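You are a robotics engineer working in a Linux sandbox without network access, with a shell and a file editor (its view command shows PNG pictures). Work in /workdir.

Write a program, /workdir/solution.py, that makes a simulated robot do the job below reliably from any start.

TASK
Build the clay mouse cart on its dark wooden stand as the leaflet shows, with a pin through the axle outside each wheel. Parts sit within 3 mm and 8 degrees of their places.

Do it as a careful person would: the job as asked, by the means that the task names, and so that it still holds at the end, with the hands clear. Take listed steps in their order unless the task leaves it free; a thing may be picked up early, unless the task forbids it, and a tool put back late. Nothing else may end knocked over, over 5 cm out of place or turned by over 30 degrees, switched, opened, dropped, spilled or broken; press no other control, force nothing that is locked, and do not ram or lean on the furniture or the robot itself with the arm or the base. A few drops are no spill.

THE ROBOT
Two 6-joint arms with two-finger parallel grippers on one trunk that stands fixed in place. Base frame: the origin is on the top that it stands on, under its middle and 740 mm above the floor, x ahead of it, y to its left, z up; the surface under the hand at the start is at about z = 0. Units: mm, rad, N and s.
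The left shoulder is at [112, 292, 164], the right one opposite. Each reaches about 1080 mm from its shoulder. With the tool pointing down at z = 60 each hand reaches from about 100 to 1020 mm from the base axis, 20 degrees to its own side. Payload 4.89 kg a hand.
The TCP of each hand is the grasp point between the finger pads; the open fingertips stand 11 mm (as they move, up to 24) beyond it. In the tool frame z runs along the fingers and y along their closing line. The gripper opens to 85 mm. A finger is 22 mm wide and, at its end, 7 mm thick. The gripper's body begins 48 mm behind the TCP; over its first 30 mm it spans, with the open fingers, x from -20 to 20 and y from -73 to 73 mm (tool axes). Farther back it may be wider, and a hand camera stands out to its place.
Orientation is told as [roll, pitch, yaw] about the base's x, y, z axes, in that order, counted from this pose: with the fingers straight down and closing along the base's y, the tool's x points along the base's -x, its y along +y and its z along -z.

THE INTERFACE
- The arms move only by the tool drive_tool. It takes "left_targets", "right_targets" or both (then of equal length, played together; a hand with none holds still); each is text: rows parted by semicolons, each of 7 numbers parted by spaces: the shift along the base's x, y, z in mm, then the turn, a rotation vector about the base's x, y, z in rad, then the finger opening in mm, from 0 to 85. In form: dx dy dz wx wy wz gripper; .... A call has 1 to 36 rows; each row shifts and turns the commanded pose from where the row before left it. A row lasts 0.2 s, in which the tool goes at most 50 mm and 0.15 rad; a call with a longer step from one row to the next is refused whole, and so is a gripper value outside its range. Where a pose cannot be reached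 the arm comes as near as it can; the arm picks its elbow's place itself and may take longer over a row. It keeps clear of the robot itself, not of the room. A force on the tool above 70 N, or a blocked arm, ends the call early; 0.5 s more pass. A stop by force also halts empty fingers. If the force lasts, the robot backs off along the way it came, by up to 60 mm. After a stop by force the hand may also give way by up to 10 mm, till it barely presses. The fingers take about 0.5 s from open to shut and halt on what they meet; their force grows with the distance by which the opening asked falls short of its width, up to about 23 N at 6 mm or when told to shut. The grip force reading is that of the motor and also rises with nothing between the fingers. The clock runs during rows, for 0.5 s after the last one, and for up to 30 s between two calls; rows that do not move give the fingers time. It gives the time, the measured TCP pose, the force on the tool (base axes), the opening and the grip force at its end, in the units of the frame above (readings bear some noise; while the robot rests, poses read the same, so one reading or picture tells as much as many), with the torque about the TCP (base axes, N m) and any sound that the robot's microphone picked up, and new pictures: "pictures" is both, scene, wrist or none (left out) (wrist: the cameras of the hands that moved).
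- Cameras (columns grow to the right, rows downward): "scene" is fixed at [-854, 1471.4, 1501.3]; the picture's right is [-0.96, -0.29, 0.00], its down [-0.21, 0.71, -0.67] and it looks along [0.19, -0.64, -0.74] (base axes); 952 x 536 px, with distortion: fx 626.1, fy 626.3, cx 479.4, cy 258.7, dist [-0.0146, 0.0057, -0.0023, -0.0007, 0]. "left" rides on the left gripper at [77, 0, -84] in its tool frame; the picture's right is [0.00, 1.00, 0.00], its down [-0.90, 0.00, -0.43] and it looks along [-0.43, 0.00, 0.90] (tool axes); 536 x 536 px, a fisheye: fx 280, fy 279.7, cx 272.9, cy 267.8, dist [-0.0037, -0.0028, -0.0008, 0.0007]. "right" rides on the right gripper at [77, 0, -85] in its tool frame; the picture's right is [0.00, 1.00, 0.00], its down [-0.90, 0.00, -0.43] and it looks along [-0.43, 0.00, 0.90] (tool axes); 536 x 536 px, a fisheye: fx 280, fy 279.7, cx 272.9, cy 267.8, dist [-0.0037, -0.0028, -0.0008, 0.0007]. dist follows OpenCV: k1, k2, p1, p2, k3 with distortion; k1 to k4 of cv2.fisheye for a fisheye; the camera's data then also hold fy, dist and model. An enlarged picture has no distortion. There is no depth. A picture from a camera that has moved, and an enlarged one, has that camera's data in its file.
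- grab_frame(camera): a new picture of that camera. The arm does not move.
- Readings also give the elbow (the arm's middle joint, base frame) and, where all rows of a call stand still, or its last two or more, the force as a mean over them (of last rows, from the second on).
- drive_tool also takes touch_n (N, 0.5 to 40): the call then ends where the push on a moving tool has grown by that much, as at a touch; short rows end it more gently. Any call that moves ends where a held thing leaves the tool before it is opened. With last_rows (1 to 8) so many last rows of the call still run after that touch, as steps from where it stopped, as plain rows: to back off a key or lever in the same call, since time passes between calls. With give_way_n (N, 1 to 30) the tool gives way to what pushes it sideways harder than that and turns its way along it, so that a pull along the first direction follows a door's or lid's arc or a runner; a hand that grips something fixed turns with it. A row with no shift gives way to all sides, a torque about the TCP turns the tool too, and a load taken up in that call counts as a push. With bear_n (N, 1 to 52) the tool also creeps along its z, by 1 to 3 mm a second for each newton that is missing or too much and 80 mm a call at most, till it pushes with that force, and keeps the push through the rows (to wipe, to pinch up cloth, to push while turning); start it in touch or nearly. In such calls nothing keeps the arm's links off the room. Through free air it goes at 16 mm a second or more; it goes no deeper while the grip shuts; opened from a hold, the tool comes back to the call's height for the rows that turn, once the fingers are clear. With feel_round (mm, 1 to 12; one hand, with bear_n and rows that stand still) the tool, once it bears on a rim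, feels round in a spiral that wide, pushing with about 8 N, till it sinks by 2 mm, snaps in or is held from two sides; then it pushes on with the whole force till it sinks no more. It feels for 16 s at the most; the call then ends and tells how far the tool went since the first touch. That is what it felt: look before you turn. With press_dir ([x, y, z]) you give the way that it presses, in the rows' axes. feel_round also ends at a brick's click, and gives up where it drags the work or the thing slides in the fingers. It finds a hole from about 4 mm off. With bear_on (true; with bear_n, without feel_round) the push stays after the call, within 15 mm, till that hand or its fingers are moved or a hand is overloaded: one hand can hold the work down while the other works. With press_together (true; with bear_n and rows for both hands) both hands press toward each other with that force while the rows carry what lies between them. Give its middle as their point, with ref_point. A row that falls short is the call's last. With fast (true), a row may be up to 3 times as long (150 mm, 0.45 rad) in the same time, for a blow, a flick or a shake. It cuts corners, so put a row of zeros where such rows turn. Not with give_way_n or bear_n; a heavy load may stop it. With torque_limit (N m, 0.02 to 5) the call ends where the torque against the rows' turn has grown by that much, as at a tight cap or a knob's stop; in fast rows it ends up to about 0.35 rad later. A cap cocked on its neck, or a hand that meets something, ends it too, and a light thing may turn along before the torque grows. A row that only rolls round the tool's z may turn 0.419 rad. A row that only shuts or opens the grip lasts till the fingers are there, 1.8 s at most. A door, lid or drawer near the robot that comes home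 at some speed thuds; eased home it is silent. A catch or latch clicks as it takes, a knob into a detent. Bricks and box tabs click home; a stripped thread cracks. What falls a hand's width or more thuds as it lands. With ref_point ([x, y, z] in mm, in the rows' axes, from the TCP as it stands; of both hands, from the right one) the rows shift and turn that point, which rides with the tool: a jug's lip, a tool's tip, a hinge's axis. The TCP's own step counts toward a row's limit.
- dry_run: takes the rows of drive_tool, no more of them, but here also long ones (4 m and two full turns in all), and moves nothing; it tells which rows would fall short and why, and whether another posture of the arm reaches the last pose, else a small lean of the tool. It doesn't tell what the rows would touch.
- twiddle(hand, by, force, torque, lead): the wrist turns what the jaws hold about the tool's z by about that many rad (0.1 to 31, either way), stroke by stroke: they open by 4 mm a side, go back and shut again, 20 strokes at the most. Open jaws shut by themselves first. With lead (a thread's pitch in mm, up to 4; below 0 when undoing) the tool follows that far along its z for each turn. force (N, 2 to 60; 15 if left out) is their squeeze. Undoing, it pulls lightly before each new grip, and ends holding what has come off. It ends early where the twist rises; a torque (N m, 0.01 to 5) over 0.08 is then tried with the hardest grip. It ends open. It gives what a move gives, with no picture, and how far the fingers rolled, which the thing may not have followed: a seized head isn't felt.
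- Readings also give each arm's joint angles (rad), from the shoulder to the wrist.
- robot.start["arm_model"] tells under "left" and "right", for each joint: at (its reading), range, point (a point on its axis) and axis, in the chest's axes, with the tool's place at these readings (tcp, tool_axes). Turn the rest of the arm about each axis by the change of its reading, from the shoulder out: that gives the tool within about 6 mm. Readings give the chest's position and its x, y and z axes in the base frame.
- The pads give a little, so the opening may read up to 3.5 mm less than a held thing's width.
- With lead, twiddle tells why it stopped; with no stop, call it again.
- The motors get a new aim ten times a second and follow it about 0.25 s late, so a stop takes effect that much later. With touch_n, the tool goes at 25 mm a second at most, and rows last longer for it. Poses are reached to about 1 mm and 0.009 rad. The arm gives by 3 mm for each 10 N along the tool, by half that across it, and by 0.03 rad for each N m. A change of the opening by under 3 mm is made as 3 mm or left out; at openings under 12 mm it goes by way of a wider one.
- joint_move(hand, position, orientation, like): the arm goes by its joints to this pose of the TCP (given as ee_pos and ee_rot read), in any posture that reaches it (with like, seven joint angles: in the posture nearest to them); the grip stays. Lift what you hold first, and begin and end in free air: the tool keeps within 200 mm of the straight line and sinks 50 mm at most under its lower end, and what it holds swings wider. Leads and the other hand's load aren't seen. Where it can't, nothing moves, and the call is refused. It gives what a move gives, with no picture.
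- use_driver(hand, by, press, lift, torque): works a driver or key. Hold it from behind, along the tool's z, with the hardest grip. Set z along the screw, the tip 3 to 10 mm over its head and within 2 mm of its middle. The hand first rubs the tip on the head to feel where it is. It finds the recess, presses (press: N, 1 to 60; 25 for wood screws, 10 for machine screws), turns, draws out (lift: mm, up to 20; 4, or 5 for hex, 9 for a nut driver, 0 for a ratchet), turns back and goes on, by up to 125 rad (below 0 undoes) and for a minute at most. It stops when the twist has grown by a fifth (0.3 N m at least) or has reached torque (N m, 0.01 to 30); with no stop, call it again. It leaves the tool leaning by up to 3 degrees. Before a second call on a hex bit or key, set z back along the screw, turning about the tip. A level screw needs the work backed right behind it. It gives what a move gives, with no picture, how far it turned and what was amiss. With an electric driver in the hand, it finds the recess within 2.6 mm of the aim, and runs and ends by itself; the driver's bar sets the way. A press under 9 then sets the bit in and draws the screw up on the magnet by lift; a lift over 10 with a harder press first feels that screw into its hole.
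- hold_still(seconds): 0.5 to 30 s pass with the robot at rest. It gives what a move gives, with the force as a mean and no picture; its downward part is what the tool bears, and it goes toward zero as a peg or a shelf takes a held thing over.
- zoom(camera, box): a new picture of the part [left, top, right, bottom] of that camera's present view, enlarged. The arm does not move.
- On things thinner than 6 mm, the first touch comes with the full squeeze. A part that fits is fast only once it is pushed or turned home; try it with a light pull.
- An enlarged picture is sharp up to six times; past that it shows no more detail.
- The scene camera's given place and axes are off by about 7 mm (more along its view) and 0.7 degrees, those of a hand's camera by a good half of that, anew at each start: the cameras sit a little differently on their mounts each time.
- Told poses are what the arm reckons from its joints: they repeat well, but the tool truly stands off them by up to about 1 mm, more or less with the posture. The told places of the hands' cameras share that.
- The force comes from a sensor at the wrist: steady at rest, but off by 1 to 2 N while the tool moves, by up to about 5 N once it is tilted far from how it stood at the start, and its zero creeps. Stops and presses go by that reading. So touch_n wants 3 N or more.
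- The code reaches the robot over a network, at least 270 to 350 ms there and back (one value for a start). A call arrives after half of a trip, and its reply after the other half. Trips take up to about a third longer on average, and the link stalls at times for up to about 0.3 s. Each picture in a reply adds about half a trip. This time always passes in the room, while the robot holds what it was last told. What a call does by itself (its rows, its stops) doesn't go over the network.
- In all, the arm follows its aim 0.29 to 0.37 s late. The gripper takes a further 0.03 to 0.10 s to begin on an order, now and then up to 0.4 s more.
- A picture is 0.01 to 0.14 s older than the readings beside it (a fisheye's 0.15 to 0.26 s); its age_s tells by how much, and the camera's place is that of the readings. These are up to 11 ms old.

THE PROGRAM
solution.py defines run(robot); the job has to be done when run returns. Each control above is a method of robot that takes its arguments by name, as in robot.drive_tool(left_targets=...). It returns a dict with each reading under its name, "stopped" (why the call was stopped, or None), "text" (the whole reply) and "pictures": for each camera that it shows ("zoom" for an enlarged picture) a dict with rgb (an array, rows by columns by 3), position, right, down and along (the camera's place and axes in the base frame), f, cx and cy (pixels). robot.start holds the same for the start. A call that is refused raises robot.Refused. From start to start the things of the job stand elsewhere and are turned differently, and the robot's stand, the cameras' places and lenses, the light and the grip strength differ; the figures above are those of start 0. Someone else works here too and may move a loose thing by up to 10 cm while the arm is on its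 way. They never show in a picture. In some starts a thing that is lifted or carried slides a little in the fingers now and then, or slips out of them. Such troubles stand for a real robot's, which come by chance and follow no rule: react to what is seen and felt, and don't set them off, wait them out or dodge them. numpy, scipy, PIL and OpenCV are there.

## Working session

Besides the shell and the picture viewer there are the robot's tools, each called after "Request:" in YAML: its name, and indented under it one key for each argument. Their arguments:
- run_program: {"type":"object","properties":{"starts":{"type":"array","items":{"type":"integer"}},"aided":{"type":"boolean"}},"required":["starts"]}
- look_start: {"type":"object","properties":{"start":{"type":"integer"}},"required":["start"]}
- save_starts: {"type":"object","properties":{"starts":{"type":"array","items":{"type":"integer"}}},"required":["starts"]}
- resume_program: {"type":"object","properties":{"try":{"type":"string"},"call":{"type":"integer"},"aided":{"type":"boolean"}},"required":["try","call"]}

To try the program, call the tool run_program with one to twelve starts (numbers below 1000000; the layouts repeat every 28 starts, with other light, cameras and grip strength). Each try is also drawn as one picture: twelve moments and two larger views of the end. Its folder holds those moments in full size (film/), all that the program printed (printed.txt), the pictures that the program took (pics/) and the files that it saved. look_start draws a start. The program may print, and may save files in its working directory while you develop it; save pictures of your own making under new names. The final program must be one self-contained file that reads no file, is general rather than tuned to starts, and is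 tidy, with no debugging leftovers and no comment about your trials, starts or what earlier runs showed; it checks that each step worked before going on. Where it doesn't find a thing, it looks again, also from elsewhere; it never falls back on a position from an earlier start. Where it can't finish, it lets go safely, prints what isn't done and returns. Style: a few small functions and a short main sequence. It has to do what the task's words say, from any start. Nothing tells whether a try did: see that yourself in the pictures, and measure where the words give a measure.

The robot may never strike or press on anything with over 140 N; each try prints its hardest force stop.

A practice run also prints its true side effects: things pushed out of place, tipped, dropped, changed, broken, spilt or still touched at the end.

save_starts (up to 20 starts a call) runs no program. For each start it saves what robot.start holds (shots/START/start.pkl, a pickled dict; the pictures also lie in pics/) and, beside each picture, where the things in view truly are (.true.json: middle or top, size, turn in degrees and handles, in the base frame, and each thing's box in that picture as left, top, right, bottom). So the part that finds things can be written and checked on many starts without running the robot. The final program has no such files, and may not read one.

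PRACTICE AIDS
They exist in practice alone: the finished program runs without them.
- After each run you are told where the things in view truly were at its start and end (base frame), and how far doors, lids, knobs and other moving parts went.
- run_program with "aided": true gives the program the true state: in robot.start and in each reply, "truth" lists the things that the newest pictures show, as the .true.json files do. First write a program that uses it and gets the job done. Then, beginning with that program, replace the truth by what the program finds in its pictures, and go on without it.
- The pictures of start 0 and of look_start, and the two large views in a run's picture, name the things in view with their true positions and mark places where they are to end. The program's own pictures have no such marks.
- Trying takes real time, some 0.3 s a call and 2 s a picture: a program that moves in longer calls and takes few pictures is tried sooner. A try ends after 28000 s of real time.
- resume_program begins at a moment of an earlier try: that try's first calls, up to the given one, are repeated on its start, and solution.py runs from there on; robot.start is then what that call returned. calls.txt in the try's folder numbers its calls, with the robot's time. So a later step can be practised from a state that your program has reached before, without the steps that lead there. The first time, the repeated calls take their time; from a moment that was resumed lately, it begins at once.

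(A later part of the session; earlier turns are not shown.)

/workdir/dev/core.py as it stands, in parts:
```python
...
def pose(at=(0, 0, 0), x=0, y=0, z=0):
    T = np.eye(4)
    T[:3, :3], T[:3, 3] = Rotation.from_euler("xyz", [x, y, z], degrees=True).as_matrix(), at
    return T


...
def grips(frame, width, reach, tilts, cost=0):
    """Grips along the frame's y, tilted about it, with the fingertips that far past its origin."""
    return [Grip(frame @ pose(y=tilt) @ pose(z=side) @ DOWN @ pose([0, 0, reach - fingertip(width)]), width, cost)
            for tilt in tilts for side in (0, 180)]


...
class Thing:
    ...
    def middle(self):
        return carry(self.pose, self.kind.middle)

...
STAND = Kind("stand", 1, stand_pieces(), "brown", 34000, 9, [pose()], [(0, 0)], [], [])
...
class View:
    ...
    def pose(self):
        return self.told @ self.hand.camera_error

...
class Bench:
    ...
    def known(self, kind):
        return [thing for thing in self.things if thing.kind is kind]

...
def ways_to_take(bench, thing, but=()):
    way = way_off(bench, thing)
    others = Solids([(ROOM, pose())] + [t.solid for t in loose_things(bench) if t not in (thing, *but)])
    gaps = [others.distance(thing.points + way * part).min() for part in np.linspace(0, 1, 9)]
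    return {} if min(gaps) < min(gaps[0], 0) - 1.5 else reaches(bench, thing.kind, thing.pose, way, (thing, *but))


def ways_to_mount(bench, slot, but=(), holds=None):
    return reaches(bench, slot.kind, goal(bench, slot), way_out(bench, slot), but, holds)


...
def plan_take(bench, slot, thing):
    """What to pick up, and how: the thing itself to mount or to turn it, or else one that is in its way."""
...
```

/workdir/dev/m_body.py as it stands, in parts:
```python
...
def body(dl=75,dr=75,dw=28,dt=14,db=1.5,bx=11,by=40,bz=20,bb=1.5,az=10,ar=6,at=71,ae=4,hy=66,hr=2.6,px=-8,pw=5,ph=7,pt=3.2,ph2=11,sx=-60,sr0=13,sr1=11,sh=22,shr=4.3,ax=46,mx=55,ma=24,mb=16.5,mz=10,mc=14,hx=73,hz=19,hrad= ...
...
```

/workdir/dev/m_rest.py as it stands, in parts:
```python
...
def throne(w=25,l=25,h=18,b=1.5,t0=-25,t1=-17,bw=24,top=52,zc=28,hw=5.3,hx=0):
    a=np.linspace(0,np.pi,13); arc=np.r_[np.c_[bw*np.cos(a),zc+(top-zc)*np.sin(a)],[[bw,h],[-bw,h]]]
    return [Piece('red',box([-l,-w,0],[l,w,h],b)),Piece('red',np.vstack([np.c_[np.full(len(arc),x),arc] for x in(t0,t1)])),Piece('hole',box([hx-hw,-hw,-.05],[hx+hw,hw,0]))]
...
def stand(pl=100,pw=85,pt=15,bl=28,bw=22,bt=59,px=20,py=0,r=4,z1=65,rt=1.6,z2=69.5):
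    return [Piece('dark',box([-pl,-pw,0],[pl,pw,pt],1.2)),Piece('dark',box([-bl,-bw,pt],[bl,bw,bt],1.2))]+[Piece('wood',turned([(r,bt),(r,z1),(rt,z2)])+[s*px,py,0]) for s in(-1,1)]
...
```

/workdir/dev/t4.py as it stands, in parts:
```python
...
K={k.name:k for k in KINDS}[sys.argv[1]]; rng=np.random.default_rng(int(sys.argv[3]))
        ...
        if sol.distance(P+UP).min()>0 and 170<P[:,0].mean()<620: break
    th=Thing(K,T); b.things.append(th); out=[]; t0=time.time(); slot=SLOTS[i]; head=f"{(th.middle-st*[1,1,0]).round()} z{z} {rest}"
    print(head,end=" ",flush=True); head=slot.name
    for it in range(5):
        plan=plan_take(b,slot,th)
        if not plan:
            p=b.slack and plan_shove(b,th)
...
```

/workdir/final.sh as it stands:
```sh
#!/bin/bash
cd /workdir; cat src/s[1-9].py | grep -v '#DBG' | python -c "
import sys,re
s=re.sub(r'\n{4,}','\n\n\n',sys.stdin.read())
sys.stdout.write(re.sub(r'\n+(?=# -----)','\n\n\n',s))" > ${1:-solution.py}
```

```bash
cd /workdir/dev; pkill -f t4.py; export OMP_NUM_THREADS=1 OPENBLAS_NUM_THREADS=1
python - <<'E'
s=open('t4.py').read()
s=s.replace("    th=Thing(K,T); b.things.append(th);","    if n!=int(sys.argv[4]): continue\n    th=Thing(K,T); b.things.append(th);")
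s=s.replace("        plan=plan_take(b,slot,th)\n","""        takes,mounts=ways_to_take(b,th),ways_to_mount(b,slot,[th])
        print('\\nat',th.middle.round(),'stand',st.round(),b.known(STAND)[0].pose[:2,0].round(2))
        print(' takes',[(h.name[0],K.grips.index(g),round(r.cost,1)) for (h,g),r in takes.items()])
        print(' mounts',[(h.name[0],K.grips.index(g),round(r.cost,1)) for (h,g),r in mounts.items()])
        plan=plan_take(b,slot,th)
""")
open('t4b.py','w').write(s)
E
timeout 500 python t4b.py wheel 2 1 1
```

```text
[  68. -280.   19.] z12 (0, 0) 
at [ 345. -137.   19.] stand [277. 143.  35.] [-1.   -0.04]
 takes [('r', 6, np.float64(1.7)), ('r', 7, np.float64(1.8)), ('r', 8, np.float64(2.9)), ('r', 9, np.float64(3.1)), ('l', 6, np.float64(1.7)), ('l', 7, np.float64(1.7)), ('l', 8, np.float64(2.9)), ('l', 9, np.float64(3.8))]
 mounts [('r', 0, np.float64(6.6)), ('r', 1, np.float64(6.6)), ('r', 4, np.float64(5.8)), ('r', 5, np.float64(5.8)), ('l', 0, np.float64(5.1)), ('l', 1, np.float64(5.1)), ('l', 2, np.float64(5.8)), ('l', 3, np.float64(5.2)), ('l', 4, np.float64(4.0)), ('l', 5, np.float64(4.0))]

at [ 445. -240.    8.] stand [277. 143.  35.] [-1.   -0.04]
 takes [('r', 6, np.float64(1.6)), ('r', 7, np.float64(1.7)), ('r', 8, np.float64(2.8)), ('r', 9, np.float64(3.3)), ('l', 6, np.float64(2.4)), ('l', 7, np.float64(2.3)), ('l', 8, np.float64(3.5)), ('l', 9, np.float64(3.9))]
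 mounts [('r', 0, np.float64(6.6)), ('r', 1, np.float64(6.6)), ('r', 4, np.float64(5.8)), ('r', 5, np.float64(5.8)), ('l', 0, np.float64(5.1)), ('l', 1, np.float64(5.1)), ('l', 2, np.float64(5.8)), ('l', 3, np.float64(5.2)), ('l', 4, np.float64(4.0)), ('l', 5, np.float64(4.0))]

at [ 445. -240.    8.] stand [277. 143.  35.] [-1.   -0.04]
 takes [('r', 6, np.float64(1.6)), ('r', 7, np.float64(1.7)), ('r', 8, np.float64(2.8)), ('r', 9, np.float64(3.3)), ('l', 6, np.float64(2.4)), ('l', 7, np.float64(2.3)), ('l', 8, np.float64(3.5)), ('l', 9, np.float64(3.9))]
 mounts [('r', 0, np.float64(6.6)), ('r', 1, np.float64(6.6)), ('r', 4, np.float64(5.8)), ('r', 5, np.float64(5.8)), ('l', 0, np.float64(5.1)), ('l', 1, np.float64(5.1)), ('l', 2, np.float64(5.8)), ('l', 3, np.float64(5.2)), ('l', 4, np.float64(4.0)), ('l', 5, np.float64(4.0))]

at [ 445. -240.    8.] stand [277. 143.  35.] [-1.   -0.04]
 takes [('r', 6, np.float64(1.6)), ('r', 7, np.float64(1.7)), ('r', 8, np.float64(2.8)), ('r', 9, np.float64(3.3)), ('l', 6, np.float64(2.4)), ('l', 7, np.float64(2.3)), ('l', 8, np.float64(3.5)), ('l', 9, np.float64(3.9))]
 mounts [('r', 0, np.float64(6.6)), ('r', 1, np.float64(6.6)), ('r', 4, np.float64(5.8)), ('r', 5, np.float64(5.8)), ('l', 0, np.float64(5.1)), ('l', 1, np.float64(5.1)), ('l', 2, np.float64(5.8)), ('l', 3, np.float64(5.2)), ('l', 4, np.float64(4.0)), ('l', 5, np.float64(4.0))]

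at [ 445. -240.    8.] stand [277. 143.  35.] [-1.   -0.04]
 takes [('r', 6, np.float64(1.6)), ('r', 7, np.float64(1.7)), ('r', 8, np.float64(2.8)), ('r', 9, np.float64(3.3)), ('l', 6, np.float64(2.4)), ('l', 7, np.float64(2.3)), ('l', 8, np.float64(3.5)), ('l', 9, np.float64(3.9))]
 mounts [('r', 0, np.float64(6.6)), ('r', 1, np.float64(6.6)), ('r', 4, np.float64(5.8)), ('r', 5, np.float64(5.8)), ('l', 0, np.float64(5.1)), ('l', 1, np.float64(5.1)), ('l', 2, np.float64(5.8)), ('l', 3, np.float64(5.2)), ('l', 4, np.float64(4.0)), ('l', 5, np.float64(4.0))]
front right wheel aside6 aside6 aside6 aside6 aside6 94s
```

```bash
cd /workdir; grep -h SETBACK runs/01[2-9]*/log.txt runs/02*/log.txt | sed -E 's/ \[.*//' | sort | uniq -c | sort -rn | head -40; echo; grep -c '^aside' runs/01[2-9]*/log.txt runs/02*/log.txt | grep -v ':0'; ls -d runs/01[2-9]* runs/02* | wc -l
```

```text
     29 SETBACK there is no way for the left hand
     20 SETBACK there is no way to take the pin
     20 SETBACK the body has moved
     10 SETBACK there is no way to take the parasol
      7 SETBACK the pin had to be pushed clear
      7 SETBACK the left hand did not get through
      6 SETBACK the parasol would not go on
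      5 SETBACK the wheel met something
      5 SETBACK the throne has moved
      4 SETBACK the fingers did not close on the throne
      4 SETBACK belief throne
      4 SETBACK belief stand
      4 SETBACK belief body
      3 SETBACK there is no way to take the throne
      3 SETBACK the stand has moved
      3 SETBACK the pin had to be dragged clear
      3 SETBACK the parasol has moved
      3 SETBACK the front left pin would not go on
      3 SETBACK belief parasol
      2 SETBACK there is no way for the right hand
      2 SETBACK the throne had to be pushed clear
      2 SETBACK the throne did not come free
      2 SETBACK the right hand did not get through
      1 SETBACK the throne would not go on
      1 SETBACK the pin did not come free
      1 SETBACK the parasol did not come free
      1 SETBACK the parasol did not come along
      1 SETBACK no throne is in sight
      1 SETBACK no pin is in sight

runs/012_start35/log.txt:2
runs/012_start36/log.txt:1
runs/012_start38/log.txt:1
runs/012_start39/log.txt:1
runs/012_start40/log.txt:2
runs/012_start54/log.txt:2
runs/013_start21/log.txt:1
runs/013_start35/log.txt:1
runs/013_start37/log.txt:1
runs/013_start57/log.txt:4
runs/013_start60/log.txt:1
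runs/016_start57/log.txt:9
runs/017_start101/log.txt:1
runs/017_start107/log.txt:1
runs/017_start110/log.txt:1
runs/017_start85/log.txt:1
runs/017_start86/log.txt:1
runs/017_start89/log.txt:1
runs/017_start93/log.txt:1
runs/018_start112/log.txt:1
runs/018_start115/log.txt:1
runs/019_start147/log.txt:1
runs/019_start148/log.txt:1
runs/019_start152/log.txt:2
runs/019_start156/log.txt:1
runs/024_start175/log.txt:1
runs/024_start179/log.txt:1
runs/024_start180/log.txt:1
runs/024_start188/log.txt:3
runs/024_start189/log.txt:2
72
```

```bash
cd /workdir; pkill -f t4 ; grep -h -E 'SETBACK|LOST|slip' runs/01[2-9]*/log.txt runs/02*/log.txt | grep -i -E 'slip|lost|wheel' | sed -E 's/ \[.*//' | cut -c1-80 | sort | uniq -c | sort -rn | head; ./final.sh; awk 'length>120' solution.py | wc -l; grep -n -E 'note\(|DBG|open\(|pickle|truth|print\(' solution.py; python -c "import ast;ast.parse(open('solution.py').read())"; python -m pyflakes solution.py 2>&1 | head; wc -l solution.py
```

```text
      5 SETBACK the wheel met something
0
576:def leaflet_print(views):
591:    points, length, depth, ridge, height = leaflet_print(views), 420, 195, 153, 265
1552:        print(f"Not done: {', '.join(slot.name for slot in unfinished(bench))}. Last setback: {bench.setback}.")
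python3.13: No module named pyflakes
1552 solution.pypkill: killing pid 354 failed: Operation not permitted
pkill: killing pid 364 failed: Operation not permitted
pkill: killing pid 13404 failed: Operation not permitted
```

Request:
run_program:
  starts: [200,201,202,203,204,205,206,207,208,209,210,211]
  aided: false

```text
start 200: the program ran to its end; ended at 1030 s after 487 calls; force stops 0; side effects: none; picture: runs/026_start200/film.png
truly, at the start (base frame, mm): wooden cart stand middle [295.0, 160.0, 35.0], turned -90.0 degrees; cart body middle [440.0, 500.0, 48.0], turned -108.0 degrees; green wheel middle [349.0, 311.0, 41.0], turned 176.0 degrees; yellow pin middle [441.0, 355.0, 42.0], turned -94.0 degrees; green wheel middle [359.0, 5.0, 41.0], turned -180.0 degrees; yellow pin middle [448.0, 10.0, 42.0], turned -90.0 degrees; green wheel middle [244.0, 318.0, 41.0], turned 176.0 degrees; yellow pin middle [437.0, 300.0, 42.0], turned -94.0 degrees; green wheel middle [254.0, 5.0, 41.0], turned -180.0 degrees; yellow pin middle [448.0, -45.0, 42.0], turned -90.0 degrees; red throne middle [217.0, -93.0, 38.0], turned 32.0 degrees; orange parasol middle [516.0, -97.0, 46.0], turned -26.0 degrees; leaflet middle [621.0, 150.0, 133.0], turned -94.0 degrees; steel finger bowl middle [638.0, 820.0, 20.0], turned 90.0 degrees; cloth middle [326.0, 752.0, 26.0], its own corners [[322.0, 753.0, 1.0], [282.0, 845.0, 10.0], [275.0, 703.0, 16.0], [270.0, 649.0, 1.0]], 20% lying open; cart body board middle [335.0, 422.0, 16.0], turned -94.0 degrees
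truly, at the end (base frame, mm): wooden cart stand middle [295.0, 160.0, 35.0], turned -90.0 degrees; cart body middle [282.0, 160.0, 80.0], turned -89.0 degrees; green wheel middle [340.0, 209.0, 52.0], turned 1.0 degrees; yellow pin middle [247.0, 225.0, 69.0], turned 161.0 degrees; green wheel middle [342.0, 111.0, 52.0], turned 1.0 degrees; yellow pin middle [343.0, 95.0, 69.0], turned 147.0 degrees; green wheel middle [248.0, 208.0, 52.0], turned 1.0 degrees; yellow pin middle [341.0, 226.0, 69.0], turned -161.0 degrees; green wheel middle [250.0, 110.0, 52.0], turned 1.0 degrees; yellow pin middle [249.0, 94.0, 69.0], turned 126.0 degrees; red throne middle [303.0, 160.0, 100.0], turned -88.0 degrees; orange parasol middle [356.0, 161.0, 137.0], turned 56.0 degrees; cloth middle [326.0, 752.0, 26.0], its own corners [[322.0, 753.0, 1.0], [282.0, 845.0, 10.0], [275.0, 703.0, 16.0], [270.0, 649.0, 1.0]], 20% lying open; leaflet middle [515.0, -594.0, 513.0], turned -180.0 degrees; parasol board middle [338.0, -65.0, 17.0], turned -90.0 degrees; cart body board middle [335.0, 422.0, 16.0], turned -94.0 degrees

start 201: the program ran to its end; ended at 1124 s after 497 calls; force stops 0; side effects: none; picture: runs/026_start201/film.png
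truly, at the start (base frame, mm): wooden cart stand middle [368.0, 157.0, 35.0], turned -87.0 degrees; cart body middle [321.0, 493.0, 48.0], turned 93.0 degrees; green wheel middle [339.0, 302.0, 41.0], turned 178.0 degrees; yellow pin middle [429.0, 349.0, 42.0], turned -92.0 degrees; green wheel middle [359.0, 5.0, 41.0], turned -180.0 degrees; yellow pin middle [448.0, 10.0, 42.0], turned -90.0 degrees; green wheel middle [234.0, 305.0, 41.0], turned 178.0 degrees; yellow pin middle [427.0, 294.0, 42.0], turned -92.0 degrees; green wheel middle [254.0, 5.0, 41.0], turned -180.0 degrees; yellow pin middle [448.0, -45.0, 42.0], turned -90.0 degrees; red throne middle [298.0, -119.0, 38.0], turned 163.0 degrees; orange parasol middle [490.0, -78.0, 55.0], turned -2.0 degrees; cart body board middle [321.0, 412.0, 16.0], turned -92.0 degrees; parasol board middle [338.0, -65.0, 17.0], turned -90.0 degrees; leaflet middle [609.0, 142.0, 133.0], turned -90.0 degrees; cloth middle [326.0, 752.0, 26.0], its own corners [[323.0, 753.0, 1.0], [283.0, 845.0, 10.0], [275.0, 702.0, 16.0], [271.0, 649.0, 1.0]], 20% lying open
truly, at the end (base frame, mm): wooden cart stand middle [368.0, 157.0, 35.0], turned -87.0 degrees; cart body middle [354.0, 156.0, 80.0], turned -88.0 degrees; green wheel middle [412.0, 208.0, 52.0], turned 2.0 degrees; yellow pin middle [320.0, 220.0, 69.0], turned 40.0 degrees; green wheel middle [415.0, 110.0, 52.0], turned 2.0 degrees; yellow pin middle [417.0, 93.0, 69.0], turned 20.0 degrees; green wheel middle [320.0, 206.0, 52.0], turned 2.0 degrees; yellow pin middle [412.0, 224.0, 69.0], turned -177.0 degrees; green wheel middle [323.0, 106.0, 52.0], turned 2.0 degrees; yellow pin middle [323.0, 90.0, 69.0], turned -3.0 degrees; red throne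 middle [375.0, 157.0, 100.0], turned -88.0 degrees; orange parasol middle [428.0, 159.0, 137.0], turned 13.0 degrees; cloth middle [326.0, 752.0, 26.0], its own corners [[323.0, 753.0, 1.0], [283.0, 845.0, 10.0], [275.0, 702.0, 16.0], [271.0, 649.0, 1.0]], 20% lying open; leaflet middle [515.0, -594.0, 513.0], turned -180.0 degrees; parasol board middle [338.0, -65.0, 17.0], turned -90.0 degrees; cart body board middle [321.0, 412.0, 16.0], turned -92.0 degrees

start 202: the program ran to its end; ended at 919 s after 437 calls; force stops 0; side effects: none; picture: runs/026_start202/film.png
truly, at the start (base frame, mm): wooden cart stand middle [343.0, 154.0, 35.0], turned -89.0 degrees; cart body middle [297.0, 503.0, 48.0], turned -77.0 degrees; green wheel middle [326.0, 308.0, 41.0], turned -179.0 degrees; yellow pin middle [414.0, 359.0, 42.0], turned -89.0 degrees; green wheel middle [361.0, 2.0, 41.0], turned 175.0 degrees; yellow pin middle [450.0, -2.0, 42.0], turned -95.0 degrees; green wheel middle [221.0, 307.0, 41.0], turned -179.0 degrees; yellow pin middle [414.0, 304.0, 42.0], turned -89.0 degrees; green wheel middle [256.0, 12.0, 41.0], turned 175.0 degrees; yellow pin middle [444.0, -56.0, 42.0], turned -95.0 degrees; red throne middle [214.0, -48.0, 38.0], turned 92.0 degrees; orange parasol middle [403.0, -282.0, 46.0], turned -23.0 degrees; cart body board middle [303.0, 418.0, 16.0], turned -89.0 degrees; leaflet middle [602.0, 225.0, 133.0], turned -89.0 degrees; cloth middle [326.0, 752.0, 26.0], its own corners [[322.0, 753.0, 1.0], [282.0, 845.0, 10.0], [275.0, 703.0, 16.0], [270.0, 649.0, 1.0]], 20% lying open; parasol board middle [333.0, -66.0, 17.0], turned -95.0 degrees
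truly, at the end (base frame, mm): wooden cart stand middle [343.0, 153.0, 35.0], turned -89.0 degrees; cart body middle [329.0, 153.0, 80.0], turned -88.0 degrees; green wheel middle [387.0, 203.0, 52.0], turned 2.0 degrees; yellow pin middle [296.0, 217.0, 69.0], turned 54.0 degrees; green wheel middle [390.0, 105.0, 52.0], turned -179.0 degrees; yellow pin middle [392.0, 89.0, 69.0], turned -64.0 degrees; green wheel middle [295.0, 201.0, 52.0], turned 1.0 degrees; yellow pin middle [388.0, 220.0, 69.0], turned -173.0 degrees; green wheel middle [298.0, 102.0, 52.0], turned 2.0 degrees; yellow pin middle [300.0, 87.0, 69.0], turned 21.0 degrees; red throne middle [351.0, 153.0, 100.0], turned -88.0 degrees; orange parasol middle [403.0, 155.0, 137.0], turned -1.0 degrees; cloth middle [326.0, 752.0, 26.0], its own corners [[322.0, 753.0, 1.0], [282.0, 845.0, 10.0], [275.0, 703.0, 16.0], [270.0, 649.0, 1.0]], 20% lying open; leaflet middle [515.0, -594.0, 513.0], turned -180.0 degrees; parasol board middle [333.0, -66.0, 17.0], turned -95.0 degrees; cart body board middle [303.0, 418.0, 16.0], turned -89.0 degrees

start 203: the program ran to its end; ended at 1247 s after 548 calls; force stops 0; side effects: none; picture: runs/026_start203/film.png
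truly, at the start (base frame, mm): wooden cart stand middle [321.0, 155.0, 35.0], turned -91.0 degrees; cart body middle [280.0, 526.0, 48.0], turned -89.0 degrees; green wheel middle [359.0, 315.0, 41.0], turned -180.0 degrees; yellow pin middle [448.0, 365.0, 42.0], turned -90.0 degrees; green wheel middle [359.0, 5.0, 41.0], turned -180.0 degrees; yellow pin middle [448.0, 10.0, 42.0], turned -90.0 degrees; green wheel middle [254.0, 315.0, 41.0], turned -180.0 degrees; yellow pin middle [448.0, 310.0, 42.0], turned -90.0 degrees; green wheel middle [254.0, 5.0, 41.0], turned -180.0 degrees; yellow pin middle [448.0, -45.0, 42.0], turned -90.0 degrees; red throne middle [189.0, -105.0, 37.0], turned 125.0 degrees; orange parasol middle [338.0, -250.0, 46.0], turned -8.0 degrees; leaflet middle [615.0, 148.0, 133.0], turned -86.0 degrees; cart body board middle [338.0, 425.0, 16.0], turned -90.0 degrees; parasol board middle [338.0, -65.0, 17.0], turned -90.0 degrees; cloth middle [326.0, 752.0, 26.0], its own corners [[323.0, 753.0, 1.0], [283.0, 845.0, 10.0], [275.0, 702.0, 16.0], [271.0, 649.0, 1.0]], 20% lying open
truly, at the end (base frame, mm): wooden cart stand middle [321.0, 155.0, 35.0], turned -91.0 degrees; cart body middle [308.0, 156.0, 80.0], turned -91.0 degrees; green wheel middle [368.0, 204.0, 52.0], turned -1.0 degrees; yellow pin middle [278.0, 221.0, 69.0], turned -167.0 degrees; green wheel middle [367.0, 106.0, 52.0], turned -1.0 degrees; yellow pin middle [368.0, 89.0, 69.0], turned 32.0 degrees; green wheel middle [276.0, 206.0, 52.0], turned -1.0 degrees; yellow pin middle [370.0, 220.0, 69.0], turned -90.0 degrees; green wheel middle [275.0, 108.0, 52.0], turned 179.0 degrees; yellow pin middle [276.0, 91.0, 69.0], turned -2.0 degrees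; red throne middle [330.0, 156.0, 100.0], turned -91.0 degrees; orange parasol middle [382.0, 155.0, 137.0], turned 74.0 degrees; cloth middle [326.0, 752.0, 26.0], its own corners [[323.0, 753.0, 1.0], [283.0, 845.0, 10.0], [275.0, 702.0, 16.0], [271.0, 649.0, 1.0]], 20% lying open; leaflet middle [515.0, -594.0, 513.0], turned -180.0 degrees; parasol board middle [338.0, -65.0, 17.0], turned -90.0 degrees; cart body board middle [338.0, 425.0, 16.0], turned -90.0 degrees

start 204: the program ran to its end; ended at 1015 s after 473 calls; force stops 0; side effects: none; picture: runs/026_start204/film.png
truly, at the start (base frame, mm): wooden cart stand middle [331.0, 182.0, 35.0], turned -90.0 degrees; cart body middle [242.0, 480.0, 48.0], turned -89.0 degrees; green wheel middle [338.0, 320.0, 41.0], turned -179.0 degrees; yellow pin middle [426.0, 371.0, 42.0], turned -89.0 degrees; green wheel middle [359.0, 5.0, 41.0], turned -180.0 degrees; yellow pin middle [448.0, 10.0, 42.0], turned -90.0 degrees; green wheel middle [233.0, 319.0, 41.0], turned -179.0 degrees; yellow pin middle [426.0, 316.0, 42.0], turned -89.0 degrees; green wheel middle [254.0, 5.0, 41.0], turned -180.0 degrees; yellow pin middle [448.0, -45.0, 42.0], turned -90.0 degrees; red throne middle [448.0, -107.0, 38.0], turned 3.0 degrees; orange parasol middle [446.0, -199.0, 46.0], turned -30.0 degrees; leaflet middle [617.0, 169.0, 133.0], turned -87.0 degrees; parasol board middle [338.0, -65.0, 17.0], turned -90.0 degrees; cart body board middle [315.0, 430.0, 16.0], turned -89.0 degrees; cloth middle [326.0, 752.0, 26.0], its own corners [[323.0, 753.0, 1.0], [283.0, 845.0, 10.0], [275.0, 702.0, 16.0], [271.0, 649.0, 1.0]], 20% lying open
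truly, at the end (base frame, mm): wooden cart stand middle [331.0, 182.0, 35.0], turned -90.0 degrees; cart body middle [318.0, 182.0, 80.0], turned -91.0 degrees; green wheel middle [378.0, 230.0, 52.0], turned -1.0 degrees; yellow pin middle [285.0, 248.0, 69.0], turned 88.0 degrees; green wheel middle [376.0, 132.0, 52.0], turned -1.0 degrees; yellow pin middle [377.0, 116.0, 69.0], turned -31.0 degrees; green wheel middle [286.0, 231.0, 52.0], turned -1.0 degrees; yellow pin middle [379.0, 246.0, 69.0], turned 55.0 degrees; green wheel middle [284.0, 133.0, 52.0], turned 179.0 degrees; yellow pin middle [284.0, 118.0, 69.0], turned 56.0 degrees; red throne middle [340.0, 182.0, 100.0], turned -91.0 degrees; orange parasol middle [391.0, 181.0, 137.0], turned 73.0 degrees; cloth middle [326.0, 752.0, 26.0], its own corners [[323.0, 753.0, 1.0], [283.0, 845.0, 10.0], [275.0, 702.0, 16.0], [271.0, 649.0, 1.0]], 20% lying open; leaflet middle [515.0, -594.0, 513.0], turned -180.0 degrees; parasol board middle [338.0, -65.0, 17.0], turned -90.0 degrees; cart body board middle [315.0, 430.0, 16.0], turned -89.0 degrees

start 205: the program ran to its end; ended at 1439 s after 637 calls; force stops 0; side effects: none; picture: runs/026_start205/film.png
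truly, at the start (base frame, mm): wooden cart stand middle [317.0, 159.0, 35.0], turned -81.0 degrees; cart body middle [297.0, 437.0, 48.0], turned -5.0 degrees; green wheel middle [359.0, 315.0, 41.0], turned 180.0 degrees; yellow pin middle [448.0, 365.0, 42.0], turned -90.0 degrees; green wheel middle [360.0, 4.0, 41.0], turned 180.0 degrees; yellow pin middle [448.0, 8.0, 42.0], turned -90.0 degrees; green wheel middle [254.0, 315.0, 41.0], turned 180.0 degrees; yellow pin middle [448.0, 310.0, 42.0], turned -90.0 degrees; green wheel middle [255.0, 4.0, 41.0], turned 180.0 degrees; yellow pin middle [448.0, -47.0, 42.0], turned -90.0 degrees; red throne middle [295.0, -125.0, 38.0], turned -110.0 degrees; orange parasol middle [454.0, -79.0, 28.0], turned -92.0 degrees; leaflet middle [599.0, 119.0, 133.0], turned -91.0 degrees; parasol board middle [338.0, -66.0, 17.0], turned -90.0 degrees; cart body board middle [338.0, 425.0, 16.0], turned -90.0 degrees; cloth middle [326.0, 752.0, 26.0], its own corners [[323.0, 753.0, 1.0], [283.0, 845.0, 10.0], [275.0, 702.0, 16.0], [271.0, 649.0, 1.0]], 20% lying open
truly, at the end (base frame, mm): wooden cart stand middle [317.0, 159.0, 35.0], turned -81.0 degrees; cart body middle [304.0, 157.0, 80.0], turned -81.0 degrees; green wheel middle [355.0, 215.0, 52.0], turned 9.0 degrees; yellow pin middle [261.0, 216.0, 69.0], turned 114.0 degrees; green wheel middle [371.0, 118.0, 52.0], turned 10.0 degrees; yellow pin middle [375.0, 102.0, 69.0], turned 146.0 degrees; green wheel middle [264.0, 200.0, 52.0], turned -171.0 degrees; yellow pin middle [351.0, 231.0, 69.0], turned 53.0 degrees; green wheel middle [280.0, 102.0, 52.0], turned -171.0 degrees; yellow pin middle [282.0, 87.0, 69.0], turned 41.0 degrees; red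 throne middle [325.0, 160.0, 100.0], turned -81.0 degrees; orange parasol middle [377.0, 168.0, 137.0], turned 173.0 degrees; cloth middle [326.0, 752.0, 26.0], its own corners [[323.0, 753.0, 1.0], [283.0, 845.0, 10.0], [275.0, 702.0, 16.0], [271.0, 649.0, 1.0]], 20% lying open; leaflet middle [515.0, -594.0, 513.0], turned -180.0 degrees; parasol board middle [338.0, -66.0, 17.0], turned -90.0 degrees; cart body board middle [338.0, 425.0, 16.0], turned -90.0 degrees

start 206: the program ran to its end; ended at 1763 s after 659 calls; force stops 0; side effects: none; picture: runs/026_start206/film.png
truly, at the start (base frame, mm): wooden cart stand middle [358.0, 165.0, 35.0], turned 94.0 degrees; cart body middle [254.0, 515.0, 48.0], turned -95.0 degrees; green wheel middle [354.0, 324.0, 41.0], turned -177.0 degrees; yellow pin middle [441.0, 377.0, 42.0], turned -88.0 degrees; green wheel middle [359.0, 5.0, 41.0], turned -180.0 degrees; yellow pin middle [448.0, 10.0, 42.0], turned -90.0 degrees; green wheel middle [249.0, 319.0, 41.0], turned -177.0 degrees; yellow pin middle [443.0, 322.0, 42.0], turned -88.0 degrees; green wheel middle [254.0, 5.0, 41.0], turned -180.0 degrees; yellow pin middle [448.0, -45.0, 42.0], turned -90.0 degrees; red throne middle [206.0, -171.0, 38.0], turned -19.0 degrees; orange parasol middle [637.0, -158.0, 46.0], turned 19.0 degrees; parasol board middle [338.0, -65.0, 17.0], turned -90.0 degrees; cart body board middle [328.0, 432.0, 16.0], turned -88.0 degrees; cloth middle [326.0, 752.0, 26.0], its own corners [[322.0, 753.0, 1.0], [282.0, 845.0, 10.0], [275.0, 703.0, 16.0], [270.0, 649.0, 1.0]], 20% lying open; leaflet middle [621.0, 229.0, 133.0], turned -88.0 degrees
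truly, at the end (base frame, mm): wooden cart stand middle [358.0, 165.0, 35.0], turned 94.0 degrees; cart body middle [345.0, 165.0, 80.0], turned -86.0 degrees; green wheel middle [401.0, 219.0, 52.0], turned 4.0 degrees; yellow pin middle [401.0, 234.0, 69.0], turned 78.0 degrees; green wheel middle [407.0, 119.0, 52.0], turned 4.0 degrees; yellow pin middle [409.0, 103.0, 69.0], turned 154.0 degrees; green wheel middle [309.0, 213.0, 52.0], turned 4.0 degrees; yellow pin middle [317.0, 97.0, 69.0], turned -164.0 degrees; green wheel middle [315.0, 113.0, 52.0], turned 4.0 degrees; yellow pin middle [307.0, 228.0, 69.0], turned 47.0 degrees; red throne middle [366.0, 166.0, 100.0], turned -86.0 degrees; orange parasol middle [419.0, 170.0, 137.0], turned -144.0 degrees; cloth middle [326.0, 752.0, 26.0], its own corners [[322.0, 753.0, 1.0], [282.0, 845.0, 10.0], [275.0, 703.0, 16.0], [270.0, 649.0, 1.0]], 20% lying open; leaflet middle [515.0, -594.0, 513.0], turned -180.0 degrees; parasol board middle [338.0, -65.0, 17.0], turned -90.0 degrees; cart body board middle [328.0, 432.0, 16.0], turned -88.0 degrees

start 207: the program ran to its end; ended at 1141 s after 500 calls; force stops 0; side effects: none; picture: runs/026_start207/film.png
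truly, at the start (base frame, mm): wooden cart stand middle [345.0, 113.0, 35.0], turned 82.0 degrees; cart body middle [401.0, 444.0, 48.0], turned 76.0 degrees; green wheel middle [409.0, 265.0, 41.0], turned -180.0 degrees; yellow pin middle [498.0, 315.0, 42.0], turned -90.0 degrees; green wheel middle [409.0, -45.0, 41.0], turned -180.0 degrees; yellow pin middle [498.0, -40.0, 42.0], turned -90.0 degrees; green wheel middle [304.0, 265.0, 41.0], turned -180.0 degrees; yellow pin middle [498.0, 260.0, 42.0], turned -90.0 degrees; green wheel middle [304.0, -45.0, 41.0], turned -180.0 degrees; yellow pin middle [498.0, -95.0, 42.0], turned -90.0 degrees; red throne middle [351.0, -103.0, 38.0], turned 125.0 degrees; orange parasol middle [631.0, -336.0, 46.0], turned -37.0 degrees; leaflet middle [662.0, 118.0, 133.0], turned -94.0 degrees; cart body board middle [388.0, 375.0, 16.0], turned -90.0 degrees; parasol board middle [388.0, -115.0, 17.0], turned -90.0 degrees; cloth middle [376.0, 702.0, 26.0], its own corners [[373.0, 703.0, 1.0], [333.0, 795.0, 10.0], [325.0, 652.0, 16.0], [321.0, 599.0, 1.0]], 20% lying open
truly, at the end (base frame, mm): wooden cart stand middle [345.0, 113.0, 35.0], turned 82.0 degrees; cart body middle [331.0, 115.0, 80.0], turned -98.0 degrees; green wheel middle [397.0, 157.0, 52.0], turned -8.0 degrees; yellow pin middle [307.0, 184.0, 69.0], turned 58.0 degrees; green wheel middle [383.0, 59.0, 52.0], turned 172.0 degrees; yellow pin middle [382.0, 42.0, 69.0], turned -44.0 degrees; green wheel middle [306.0, 169.0, 52.0], turned -8.0 degrees; yellow pin middle [398.0, 172.0, 69.0], turned -68.0 degrees; green wheel middle [292.0, 71.0, 52.0], turned -8.0 degrees; yellow pin middle [291.0, 55.0, 69.0], turned -52.0 degrees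; red throne middle [352.0, 112.0, 100.0], turned -98.0 degrees; orange parasol middle [404.0, 105.0, 137.0], turned 51.0 degrees; cloth middle [376.0, 702.0, 26.0], its own corners [[373.0, 703.0, 1.0], [333.0, 795.0, 10.0], [325.0, 652.0, 16.0], [321.0, 599.0, 1.0]], 20% lying open; parasol board middle [388.0, -115.0, 17.0], turned -90.0 degrees; cart body board middle [388.0, 375.0, 16.0], turned -90.0 degrees; leaflet middle [565.0, -644.0, 513.0], turned -180.0 degrees

start 208: the program ran to its end; ended at 1152 s after 500 calls; force stops 0; side effects: none; picture: runs/026_start208/film.png
truly, at the start (base frame, mm): wooden cart stand middle [374.0, 103.0, 35.0], turned -92.0 degrees; cart body middle [297.0, 382.0, 48.0], turned -126.0 degrees; green wheel middle [411.0, 248.0, 41.0], turned 179.0 degrees; yellow pin middle [500.0, 296.0, 42.0], turned -91.0 degrees; green wheel middle [409.0, -45.0, 41.0], turned -180.0 degrees; yellow pin middle [498.0, -40.0, 42.0], turned -90.0 degrees; green wheel middle [306.0, 250.0, 41.0], turned 179.0 degrees; yellow pin middle [499.0, 241.0, 42.0], turned -91.0 degrees; green wheel middle [304.0, -45.0, 41.0], turned -180.0 degrees; yellow pin middle [498.0, -95.0, 42.0], turned -90.0 degrees; red throne middle [274.0, -115.0, 38.0], turned 175.0 degrees; orange parasol middle [586.0, -406.0, 46.0], turned -160.0 degrees; leaflet middle [670.0, 72.0, 133.0], turned -92.0 degrees; cart body board middle [391.0, 358.0, 16.0], turned -91.0 degrees; parasol board middle [388.0, -115.0, 17.0], turned -90.0 degrees
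truly, at the end (base frame, mm): wooden cart stand middle [374.0, 104.0, 35.0], turned -92.0 degrees; cart body middle [361.0, 104.0, 80.0], turned -91.0 degrees; green wheel middle [421.0, 154.0, 52.0], turned -1.0 degrees; yellow pin middle [328.0, 170.0, 69.0], turned -110.0 degrees; green wheel middle [419.0, 53.0, 52.0], turned 179.0 degrees; yellow pin middle [420.0, 37.0, 69.0], turned 131.0 degrees; green wheel middle [329.0, 155.0, 52.0], turned -2.0 degrees; yellow pin middle [422.0, 168.0, 69.0], turned 55.0 degrees; green wheel middle [327.0, 56.0, 52.0], turned -1.0 degrees; yellow pin middle [328.0, 39.0, 69.0], turned -47.0 degrees; red throne middle [382.0, 104.0, 100.0], turned -91.0 degrees; orange parasol middle [434.0, 102.0, 137.0], turned 173.0 degrees; cloth middle [376.0, 702.0, 26.0], its own corners [[373.0, 703.0, 1.0], [333.0, 795.0, 10.0], [325.0, 652.0, 16.0], [321.0, 599.0, 1.0]], 20% lying open; parasol board middle [388.0, -115.0, 17.0], turned -90.0 degrees; cart body board middle [391.0, 358.0, 16.0], turned -91.0 degrees; leaflet middle [565.0, -644.0, 513.0], turned -180.0 degrees

start 209: the program ran to its end; ended at 963 s after 445 calls; force stops 0; side effects: none; picture: runs/026_start209/film.png
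truly, at the start (base frame, mm): wooden cart stand middle [301.0, 167.0, 35.0], turned -93.0 degrees; cart body middle [310.0, 505.0, 48.0], turned 122.0 degrees; green wheel middle [360.0, 319.0, 41.0], turned -179.0 degrees; yellow pin middle [449.0, 370.0, 42.0], turned -89.0 degrees; green wheel middle [359.0, 5.0, 41.0], turned -180.0 degrees; yellow pin middle [448.0, 10.0, 42.0], turned -90.0 degrees; green wheel middle [255.0, 318.0, 41.0], turned -179.0 degrees; yellow pin middle [449.0, 315.0, 42.0], turned -89.0 degrees; green wheel middle [254.0, 5.0, 41.0], turned -180.0 degrees; yellow pin middle [448.0, -45.0, 42.0], turned -90.0 degrees; red throne middle [203.0, -96.0, 38.0], turned 165.0 degrees; orange parasol middle [505.0, -73.0, 45.0], turned 136.0 degrees; leaflet middle [614.0, 137.0, 133.0], turned -95.0 degrees; cart body board middle [338.0, 429.0, 16.0], turned -89.0 degrees; parasol board middle [338.0, -65.0, 17.0], turned -90.0 degrees; cloth middle [326.0, 752.0, 26.0], its own corners [[323.0, 753.0, 1.0], [283.0, 845.0, 10.0], [275.0, 702.0, 16.0], [271.0, 649.0, 1.0]], 20% lying open
truly, at the end (base frame, mm): wooden cart stand middle [301.0, 166.0, 35.0], turned -93.0 degrees; cart body middle [288.0, 167.0, 80.0], turned -92.0 degrees; green wheel middle [348.0, 214.0, 52.0], turned -2.0 degrees; yellow pin middle [256.0, 233.0, 69.0], turned 121.0 degrees; green wheel middle [345.0, 114.0, 52.0], turned 178.0 degrees; yellow pin middle [346.0, 99.0, 69.0], turned 146.0 degrees; green wheel middle [256.0, 217.0, 52.0], turned -2.0 degrees; yellow pin middle [350.0, 230.0, 69.0], turned 162.0 degrees; green wheel middle [253.0, 120.0, 52.0], turned 178.0 degrees; yellow pin middle [254.0, 103.0, 69.0], turned 31.0 degrees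; red throne middle [309.0, 166.0, 100.0], turned -91.0 degrees; orange parasol middle [361.0, 164.0, 137.0], turned -73.0 degrees; cloth middle [326.0, 752.0, 26.0], its own corners [[323.0, 753.0, 1.0], [283.0, 845.0, 10.0], [275.0, 702.0, 16.0], [271.0, 649.0, 1.0]], 20% lying open; leaflet middle [515.0, -594.0, 513.0], turned -180.0 degrees; parasol board middle [338.0, -65.0, 17.0], turned -90.0 degrees; cart body board middle [338.0, 429.0, 16.0], turned -89.0 degrees

start 210: the program ran to its end; ended at 1103 s after 443 calls; force stops 0; side effects: none; picture: runs/026_start210/film.png
truly, at the start (base frame, mm): wooden cart stand middle [360.0, 152.0, 35.0], turned -84.0 degrees; cart body middle [297.0, 464.0, 48.0], turned -53.0 degrees; green wheel middle [365.0, 306.0, 41.0], turned -178.0 degrees; yellow pin middle [452.0, 360.0, 42.0], turned -88.0 degrees; green wheel middle [359.0, 5.0, 41.0], turned -180.0 degrees; yellow pin middle [448.0, 10.0, 42.0], turned -90.0 degrees; green wheel middle [260.0, 301.0, 41.0], turned -178.0 degrees; yellow pin middle [454.0, 305.0, 42.0], turned -88.0 degrees; green wheel middle [254.0, 5.0, 41.0], turned -180.0 degrees; yellow pin middle [448.0, -45.0, 42.0], turned -90.0 degrees; red throne middle [287.0, -115.0, 38.0], turned -138.0 degrees; orange parasol middle [618.0, -191.0, 46.0], turned -8.0 degrees; leaflet middle [619.0, 152.0, 133.0], turned -88.0 degrees; parasol board middle [338.0, -65.0, 17.0], turned -90.0 degrees; cloth middle [326.0, 752.0, 26.0], its own corners [[323.0, 753.0, 1.0], [283.0, 845.0, 10.0], [275.0, 702.0, 16.0], [271.0, 649.0, 1.0]], 20% lying open; cart body board middle [339.0, 415.0, 16.0], turned -88.0 degrees
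truly, at the end (base frame, mm): wooden cart stand middle [360.0, 153.0, 35.0], turned -84.0 degrees; cart body middle [346.0, 151.0, 80.0], turned -83.0 degrees; green wheel middle [398.0, 208.0, 52.0], turned 7.0 degrees; yellow pin middle [304.0, 211.0, 69.0], turned -153.0 degrees; green wheel middle [411.0, 108.0, 52.0], turned -173.0 degrees; yellow pin middle [412.0, 93.0, 69.0], turned 134.0 degrees; green wheel middle [307.0, 196.0, 52.0], turned 7.0 degrees; yellow pin middle [395.0, 223.0, 69.0], turned -165.0 degrees; green wheel middle [320.0, 98.0, 52.0], turned 7.0 degrees; yellow pin middle [323.0, 82.0, 69.0], turned 142.0 degrees; red throne middle [367.0, 154.0, 100.0], turned -83.0 degrees; orange parasol middle [419.0, 161.0, 137.0], turned 101.0 degrees; cloth middle [326.0, 752.0, 26.0], its own corners [[323.0, 753.0, 1.0], [283.0, 845.0, 10.0], [275.0, 702.0, 16.0], [271.0, 649.0, 1.0]], 20% lying open; leaflet middle [515.0, -594.0, 513.0], turned -180.0 degrees; parasol board middle [338.0, -65.0, 17.0], turned -90.0 degrees; cart body board middle [339.0, 415.0, 16.0], turned -88.0 degrees

start 211: the program ran to its end; ended at 1030 s after 470 calls; force stops 0; side effects: none; picture: runs/026_start211/film.png
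truly, at the start (base frame, mm): wooden cart stand middle [290.0, 152.0, 35.0], turned -84.0 degrees; cart body middle [391.0, 495.0, 48.0], turned 7.0 degrees; green wheel middle [312.0, 320.0, 41.0], turned -175.0 degrees; yellow pin middle [396.0, 378.0, 42.0], turned -85.0 degrees; green wheel middle [309.0, 5.0, 41.0], turned -180.0 degrees; yellow pin middle [398.0, 10.0, 42.0], turned -90.0 degrees; green wheel middle [208.0, 312.0, 41.0], turned -175.0 degrees; yellow pin middle [401.0, 323.0, 42.0], turned -85.0 degrees; green wheel middle [204.0, 5.0, 41.0], turned -180.0 degrees; yellow pin middle [398.0, -45.0, 42.0], turned -86.0 degrees; red throne middle [161.0, -93.0, 38.0], turned 18.0 degrees; orange parasol middle [427.0, -91.0, 29.0], turned -46.0 degrees; leaflet middle [556.0, 147.0, 133.0], turned -92.0 degrees; parasol board middle [288.0, -65.0, 17.0], turned -90.0 degrees; steel finger bowl middle [588.0, 820.0, 20.0], turned 90.0 degrees; cloth middle [276.0, 752.0, 26.0], its own corners [[273.0, 753.0, 1.0], [233.0, 845.0, 10.0], [225.0, 702.0, 16.0], [221.0, 649.0, 1.0]], 20% lying open
truly, at the end (base frame, mm): wooden cart stand middle [290.0, 152.0, 35.0], turned -84.0 degrees; cart body middle [277.0, 151.0, 80.0], turned -83.0 degrees; green wheel middle [330.0, 208.0, 52.0], turned 7.0 degrees; yellow pin middle [236.0, 212.0, 69.0], turned 110.0 degrees; green wheel middle [342.0, 108.0, 52.0], turned -173.0 degrees; yellow pin middle [343.0, 93.0, 69.0], turned -22.0 degrees; green wheel middle [239.0, 196.0, 52.0], turned -173.0 degrees; yellow pin middle [330.0, 223.0, 69.0], turned 126.0 degrees; green wheel middle [251.0, 97.0, 52.0], turned -173.0 degrees; yellow pin middle [253.0, 82.0, 69.0], turned 72.0 degrees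; red throne middle [299.0, 154.0, 100.0], turned -83.0 degrees; orange parasol middle [350.0, 160.0, 137.0], turned 156.0 degrees; cloth middle [276.0, 752.0, 26.0], its own corners [[273.0, 753.0, 1.0], [233.0, 845.0, 10.0], [225.0, 702.0, 16.0], [221.0, 649.0, 1.0]], 20% lying open; leaflet middle [465.0, -594.0, 513.0], turned -180.0 degrees; parasol board middle [288.0, -65.0, 17.0], turned -90.0 degrees; cart body board middle [282.0, 428.0, 16.0], turned -85.0 degrees
```

```bash
cd /workdir; cmp solution.py runs/026_start200/solution.py && echo same; cat > dev/m26.py <<'E'
import numpy as np
# stand(x,y,turn), body(x,y,turn), wheels, pins, throne(x,y,turn), parasol : copied from the true end places
D={
200:((295,160,-90),(282,160,-89),[(340,209,1),(342,111,1),(248,208,1),(250,110,1)],[(247,225),(343,95),(341,226),(249,94)],(303,160,-88),(356,161)),
201:((368,157,-87),(354,156,-88),[(412,208,2),(415,110,2),(320,206,2),(323,106,2)],[(320,220),(417,93),(412,224),(323,90)],(375,157,-88),(428,159)),
202:((343,153,-89),(329,153,-88),[(387,203,2),(390,105,-179),(295,201,1),(298,102,2)],[(296,217),(392,89),(388,220),(300,87)],(351,153,-88),(403,155)),
203:((321,155,-91),(308,156,-91),[(368,204,-1),(367,106,-1),(276,206,-1),(275,108,179)],[(278,221),(368,89),(370,220),(276,91)],(330,156,-91),(382,155)),
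204:((331,182,-90),(318,182,-91),[(378,230,-1),(376,132,-1),(286,231,-1),(284,133,179)],[(285,248),(377,116),(379,246),(284,118)],(340,182,-91),(391,181)),
205:((317,159,-81),(304,157,-81),[(355,215,9),(371,118,10),(264,200,-171),(280,102,-171)],[(261,216),(375,102),(351,231),(282,87)],(325,160,-81),(377,168)),
206:((358,165,94),(345,165,-86),[(401,219,4),(407,119,4),(309,213,4),(315,113,4)],[(401,234),(409,103),(317,97),(307,228)],(366,166,-86),(419,170)),
207:((345,113,82),(331,115,-98),[(397,157,-8),(383,59,172),(306,169,-8),(292,71,-8)],[(307,184),(382,42),(398,172),(291,55)],(352,112,-98),(404,105)),
208:((374,104,-92),(361,104,-91),[(421,154,-1),(419,53,179),(329,155,-2),(327,56,-1)],[(328,170),(420,37),(422,168),(328,39)],(382,104,-91),(434,102)),
209:((301,166,-93),(288,167,-92),[(348,214,-2),(345,114,178),(256,217,-2),(253,120,178)],[(256,233),(346,99),(350,230),(254,103)],(309,166,-91),(361,164)),
210:((360,153,-84),(346,151,-83),[(398,208,7),(411,108,-173),(307,196,7),(320,98,-173)],[(304,211),(412,93),(395,223),(323,82)],(367,154,-83),(419,161)),
211:((290,152,-84),(277,151,-83),[(330,208,7),(342,108,-173),(239,196,-173),(251,97,-173)],[(236,212),(343,93),(330,223),(253,82)],(299,154,-83),(350,160))}
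wrap=lambda a,p:abs((a+p/2)%p-p/2)
for k,(s,b,W,P,t,u) in D.items():
    a=np.radians(b[2]-90); fx=np.array([np.cos(a),np.sin(a)]); fy=np.array([-fx[1],fx[0]])
    o=np.array(b[:2])-13.2*fx; L=lambda p:np.array([(np.array(p[:2])-o)@fx,(np.array(p[:2])-o)@fy])
    n=np.linalg.norm
    print(k,'body %.1f'%n(o-s[:2]),'wheels %.1f'%max(n(abs(L(w))-[46,49.4]) for w in W),'pins %.1f'%max(n(abs(L(p))-[46,65.4]) for p in P),
      'throne %.1f'%n(L(t)-[-8,0]),'parasol %.1f'%n(L(u)-[-60,0]),'max turn',max(wrap(b[2]-s[2],180),wrap(t[2]-b[2],360),*[wrap(w[2]-b[2]-90,180) for w in W]))
E
python dev/m26.py; for d in runs/026_*; do echo $d printed: $(wc -c < $d/printed.txt); done; head -12 runs/026_start206/calls.txt; cat dev/calls.py
```

```text
same
200 body 0.3 wheels 1.5 pins 1.3 throne 0.4 parasol 0.9 max turn 1.0
201 body 1.0 wheels 1.8 pins 1.6 throne 0.3 parasol 1.0 max turn 1.0
202 body 0.9 wheels 1.5 pins 2.2 throne 1.1 parasol 1.0 max turn 1.0
203 body 0.8 wheels 1.1 pins 2.0 throne 0.9 parasol 0.9 max turn 0.0
204 body 0.3 wheels 1.0 pins 1.3 throne 0.9 parasol 0.3 max turn 1.0
205 body 0.1 wheels 1.3 pins 2.3 throne 0.3 parasol 0.8 max turn 1.0
206 body 0.9 wheels 1.0 pins 1.6 throne 0.5 parasol 1.0 max turn 0.0
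207 body 0.9 wheels 1.4 pins 1.6 throne 0.0 parasol 0.5 max turn 0.0
208 body 0.3 wheels 1.6 pins 1.3 throne 0.4 parasol 0.7 max turn 1.0
209 body 0.6 wheels 1.6 pins 1.6 throne 0.3 parasol 0.5 max turn 1.0
210 body 1.0 wheels 1.2 pins 1.8 throne 0.4 parasol 1.1 max turn 1.0
211 body 0.6 wheels 1.2 pins 2.2 throne 1.0 parasol 0.4 max turn 1.0
runs/026_start200 printed: 0
runs/026_start201 printed: 0
runs/026_start202 printed: 0
runs/026_start203 printed: 0
runs/026_start204 printed: 0
runs/026_start205 printed: 0
runs/026_start206 printed: 0
runs/026_start207 printed: 0
runs/026_start208 printed: 0
runs/026_start209 printed: 0
runs/026_start210 printed: 0
runs/026_start211 printed: 0
1 1.6 s drive_tool
2 3.4 s drive_tool
3 3.7 s zoom
4 5.9 s drive_tool
5 6.2 s zoom
6 9.3 s drive_tool
7 9.6 s zoom
8 13.3 s drive_tool
9 13.6 s zoom
10 19.6 s drive_tool
11 19.9 s zoom
12 22.5 s drive_tool
import pickle,sys,numpy as np
from scipy.spatial.transform import Rotation
np.set_printoptions(precision=2,suppress=True,linewidth=200)
def recs(run):
    f=open(f'/workdir/runs/{run}/calls.pkl','rb'); R=[]
    while 1:
        try: R.append(pickle.load(f))
        except EOFError: return R
if __name__=='__main__':
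    R=recs(sys.argv[1]); a,b=map(float,sys.argv[2:4]); prev=R[0][2]
    for i,(n,k,r) in enumerate(R):
        if n!='drive_tool': continue
        h='left' if 'left_targets' in k else 'right'; rows=np.array([x.split() for x in k[h+'_targets'].split(';')],float)
        if a<=r['time']<=b:
            want=np.array(prev[h+'_ee_pos'])+rows[:,:3].sum(0)
            print(i,r['time'],h[0],len(rows),'t' if 'touch_n' in k else '',np.array(r[h+'_ee_pos']),np.degrees(r[h+'_ee_rot']).round(),'err',np.array(r[h+'_ee_pos'])-want,'F',np.array(r[h+'_wrist_force']),'w',r[h+'_width'],(r['stopped'] or '')[:17], np.array(r[h+'_joint angles']) if '-j' in sys.argv else '')
            if '-t' in sys.argv: print('    ',[l[:300] for l in r['text'].split('\n') if not l.startswith(('left_','right_','chest','time'))])
        prev=r
```

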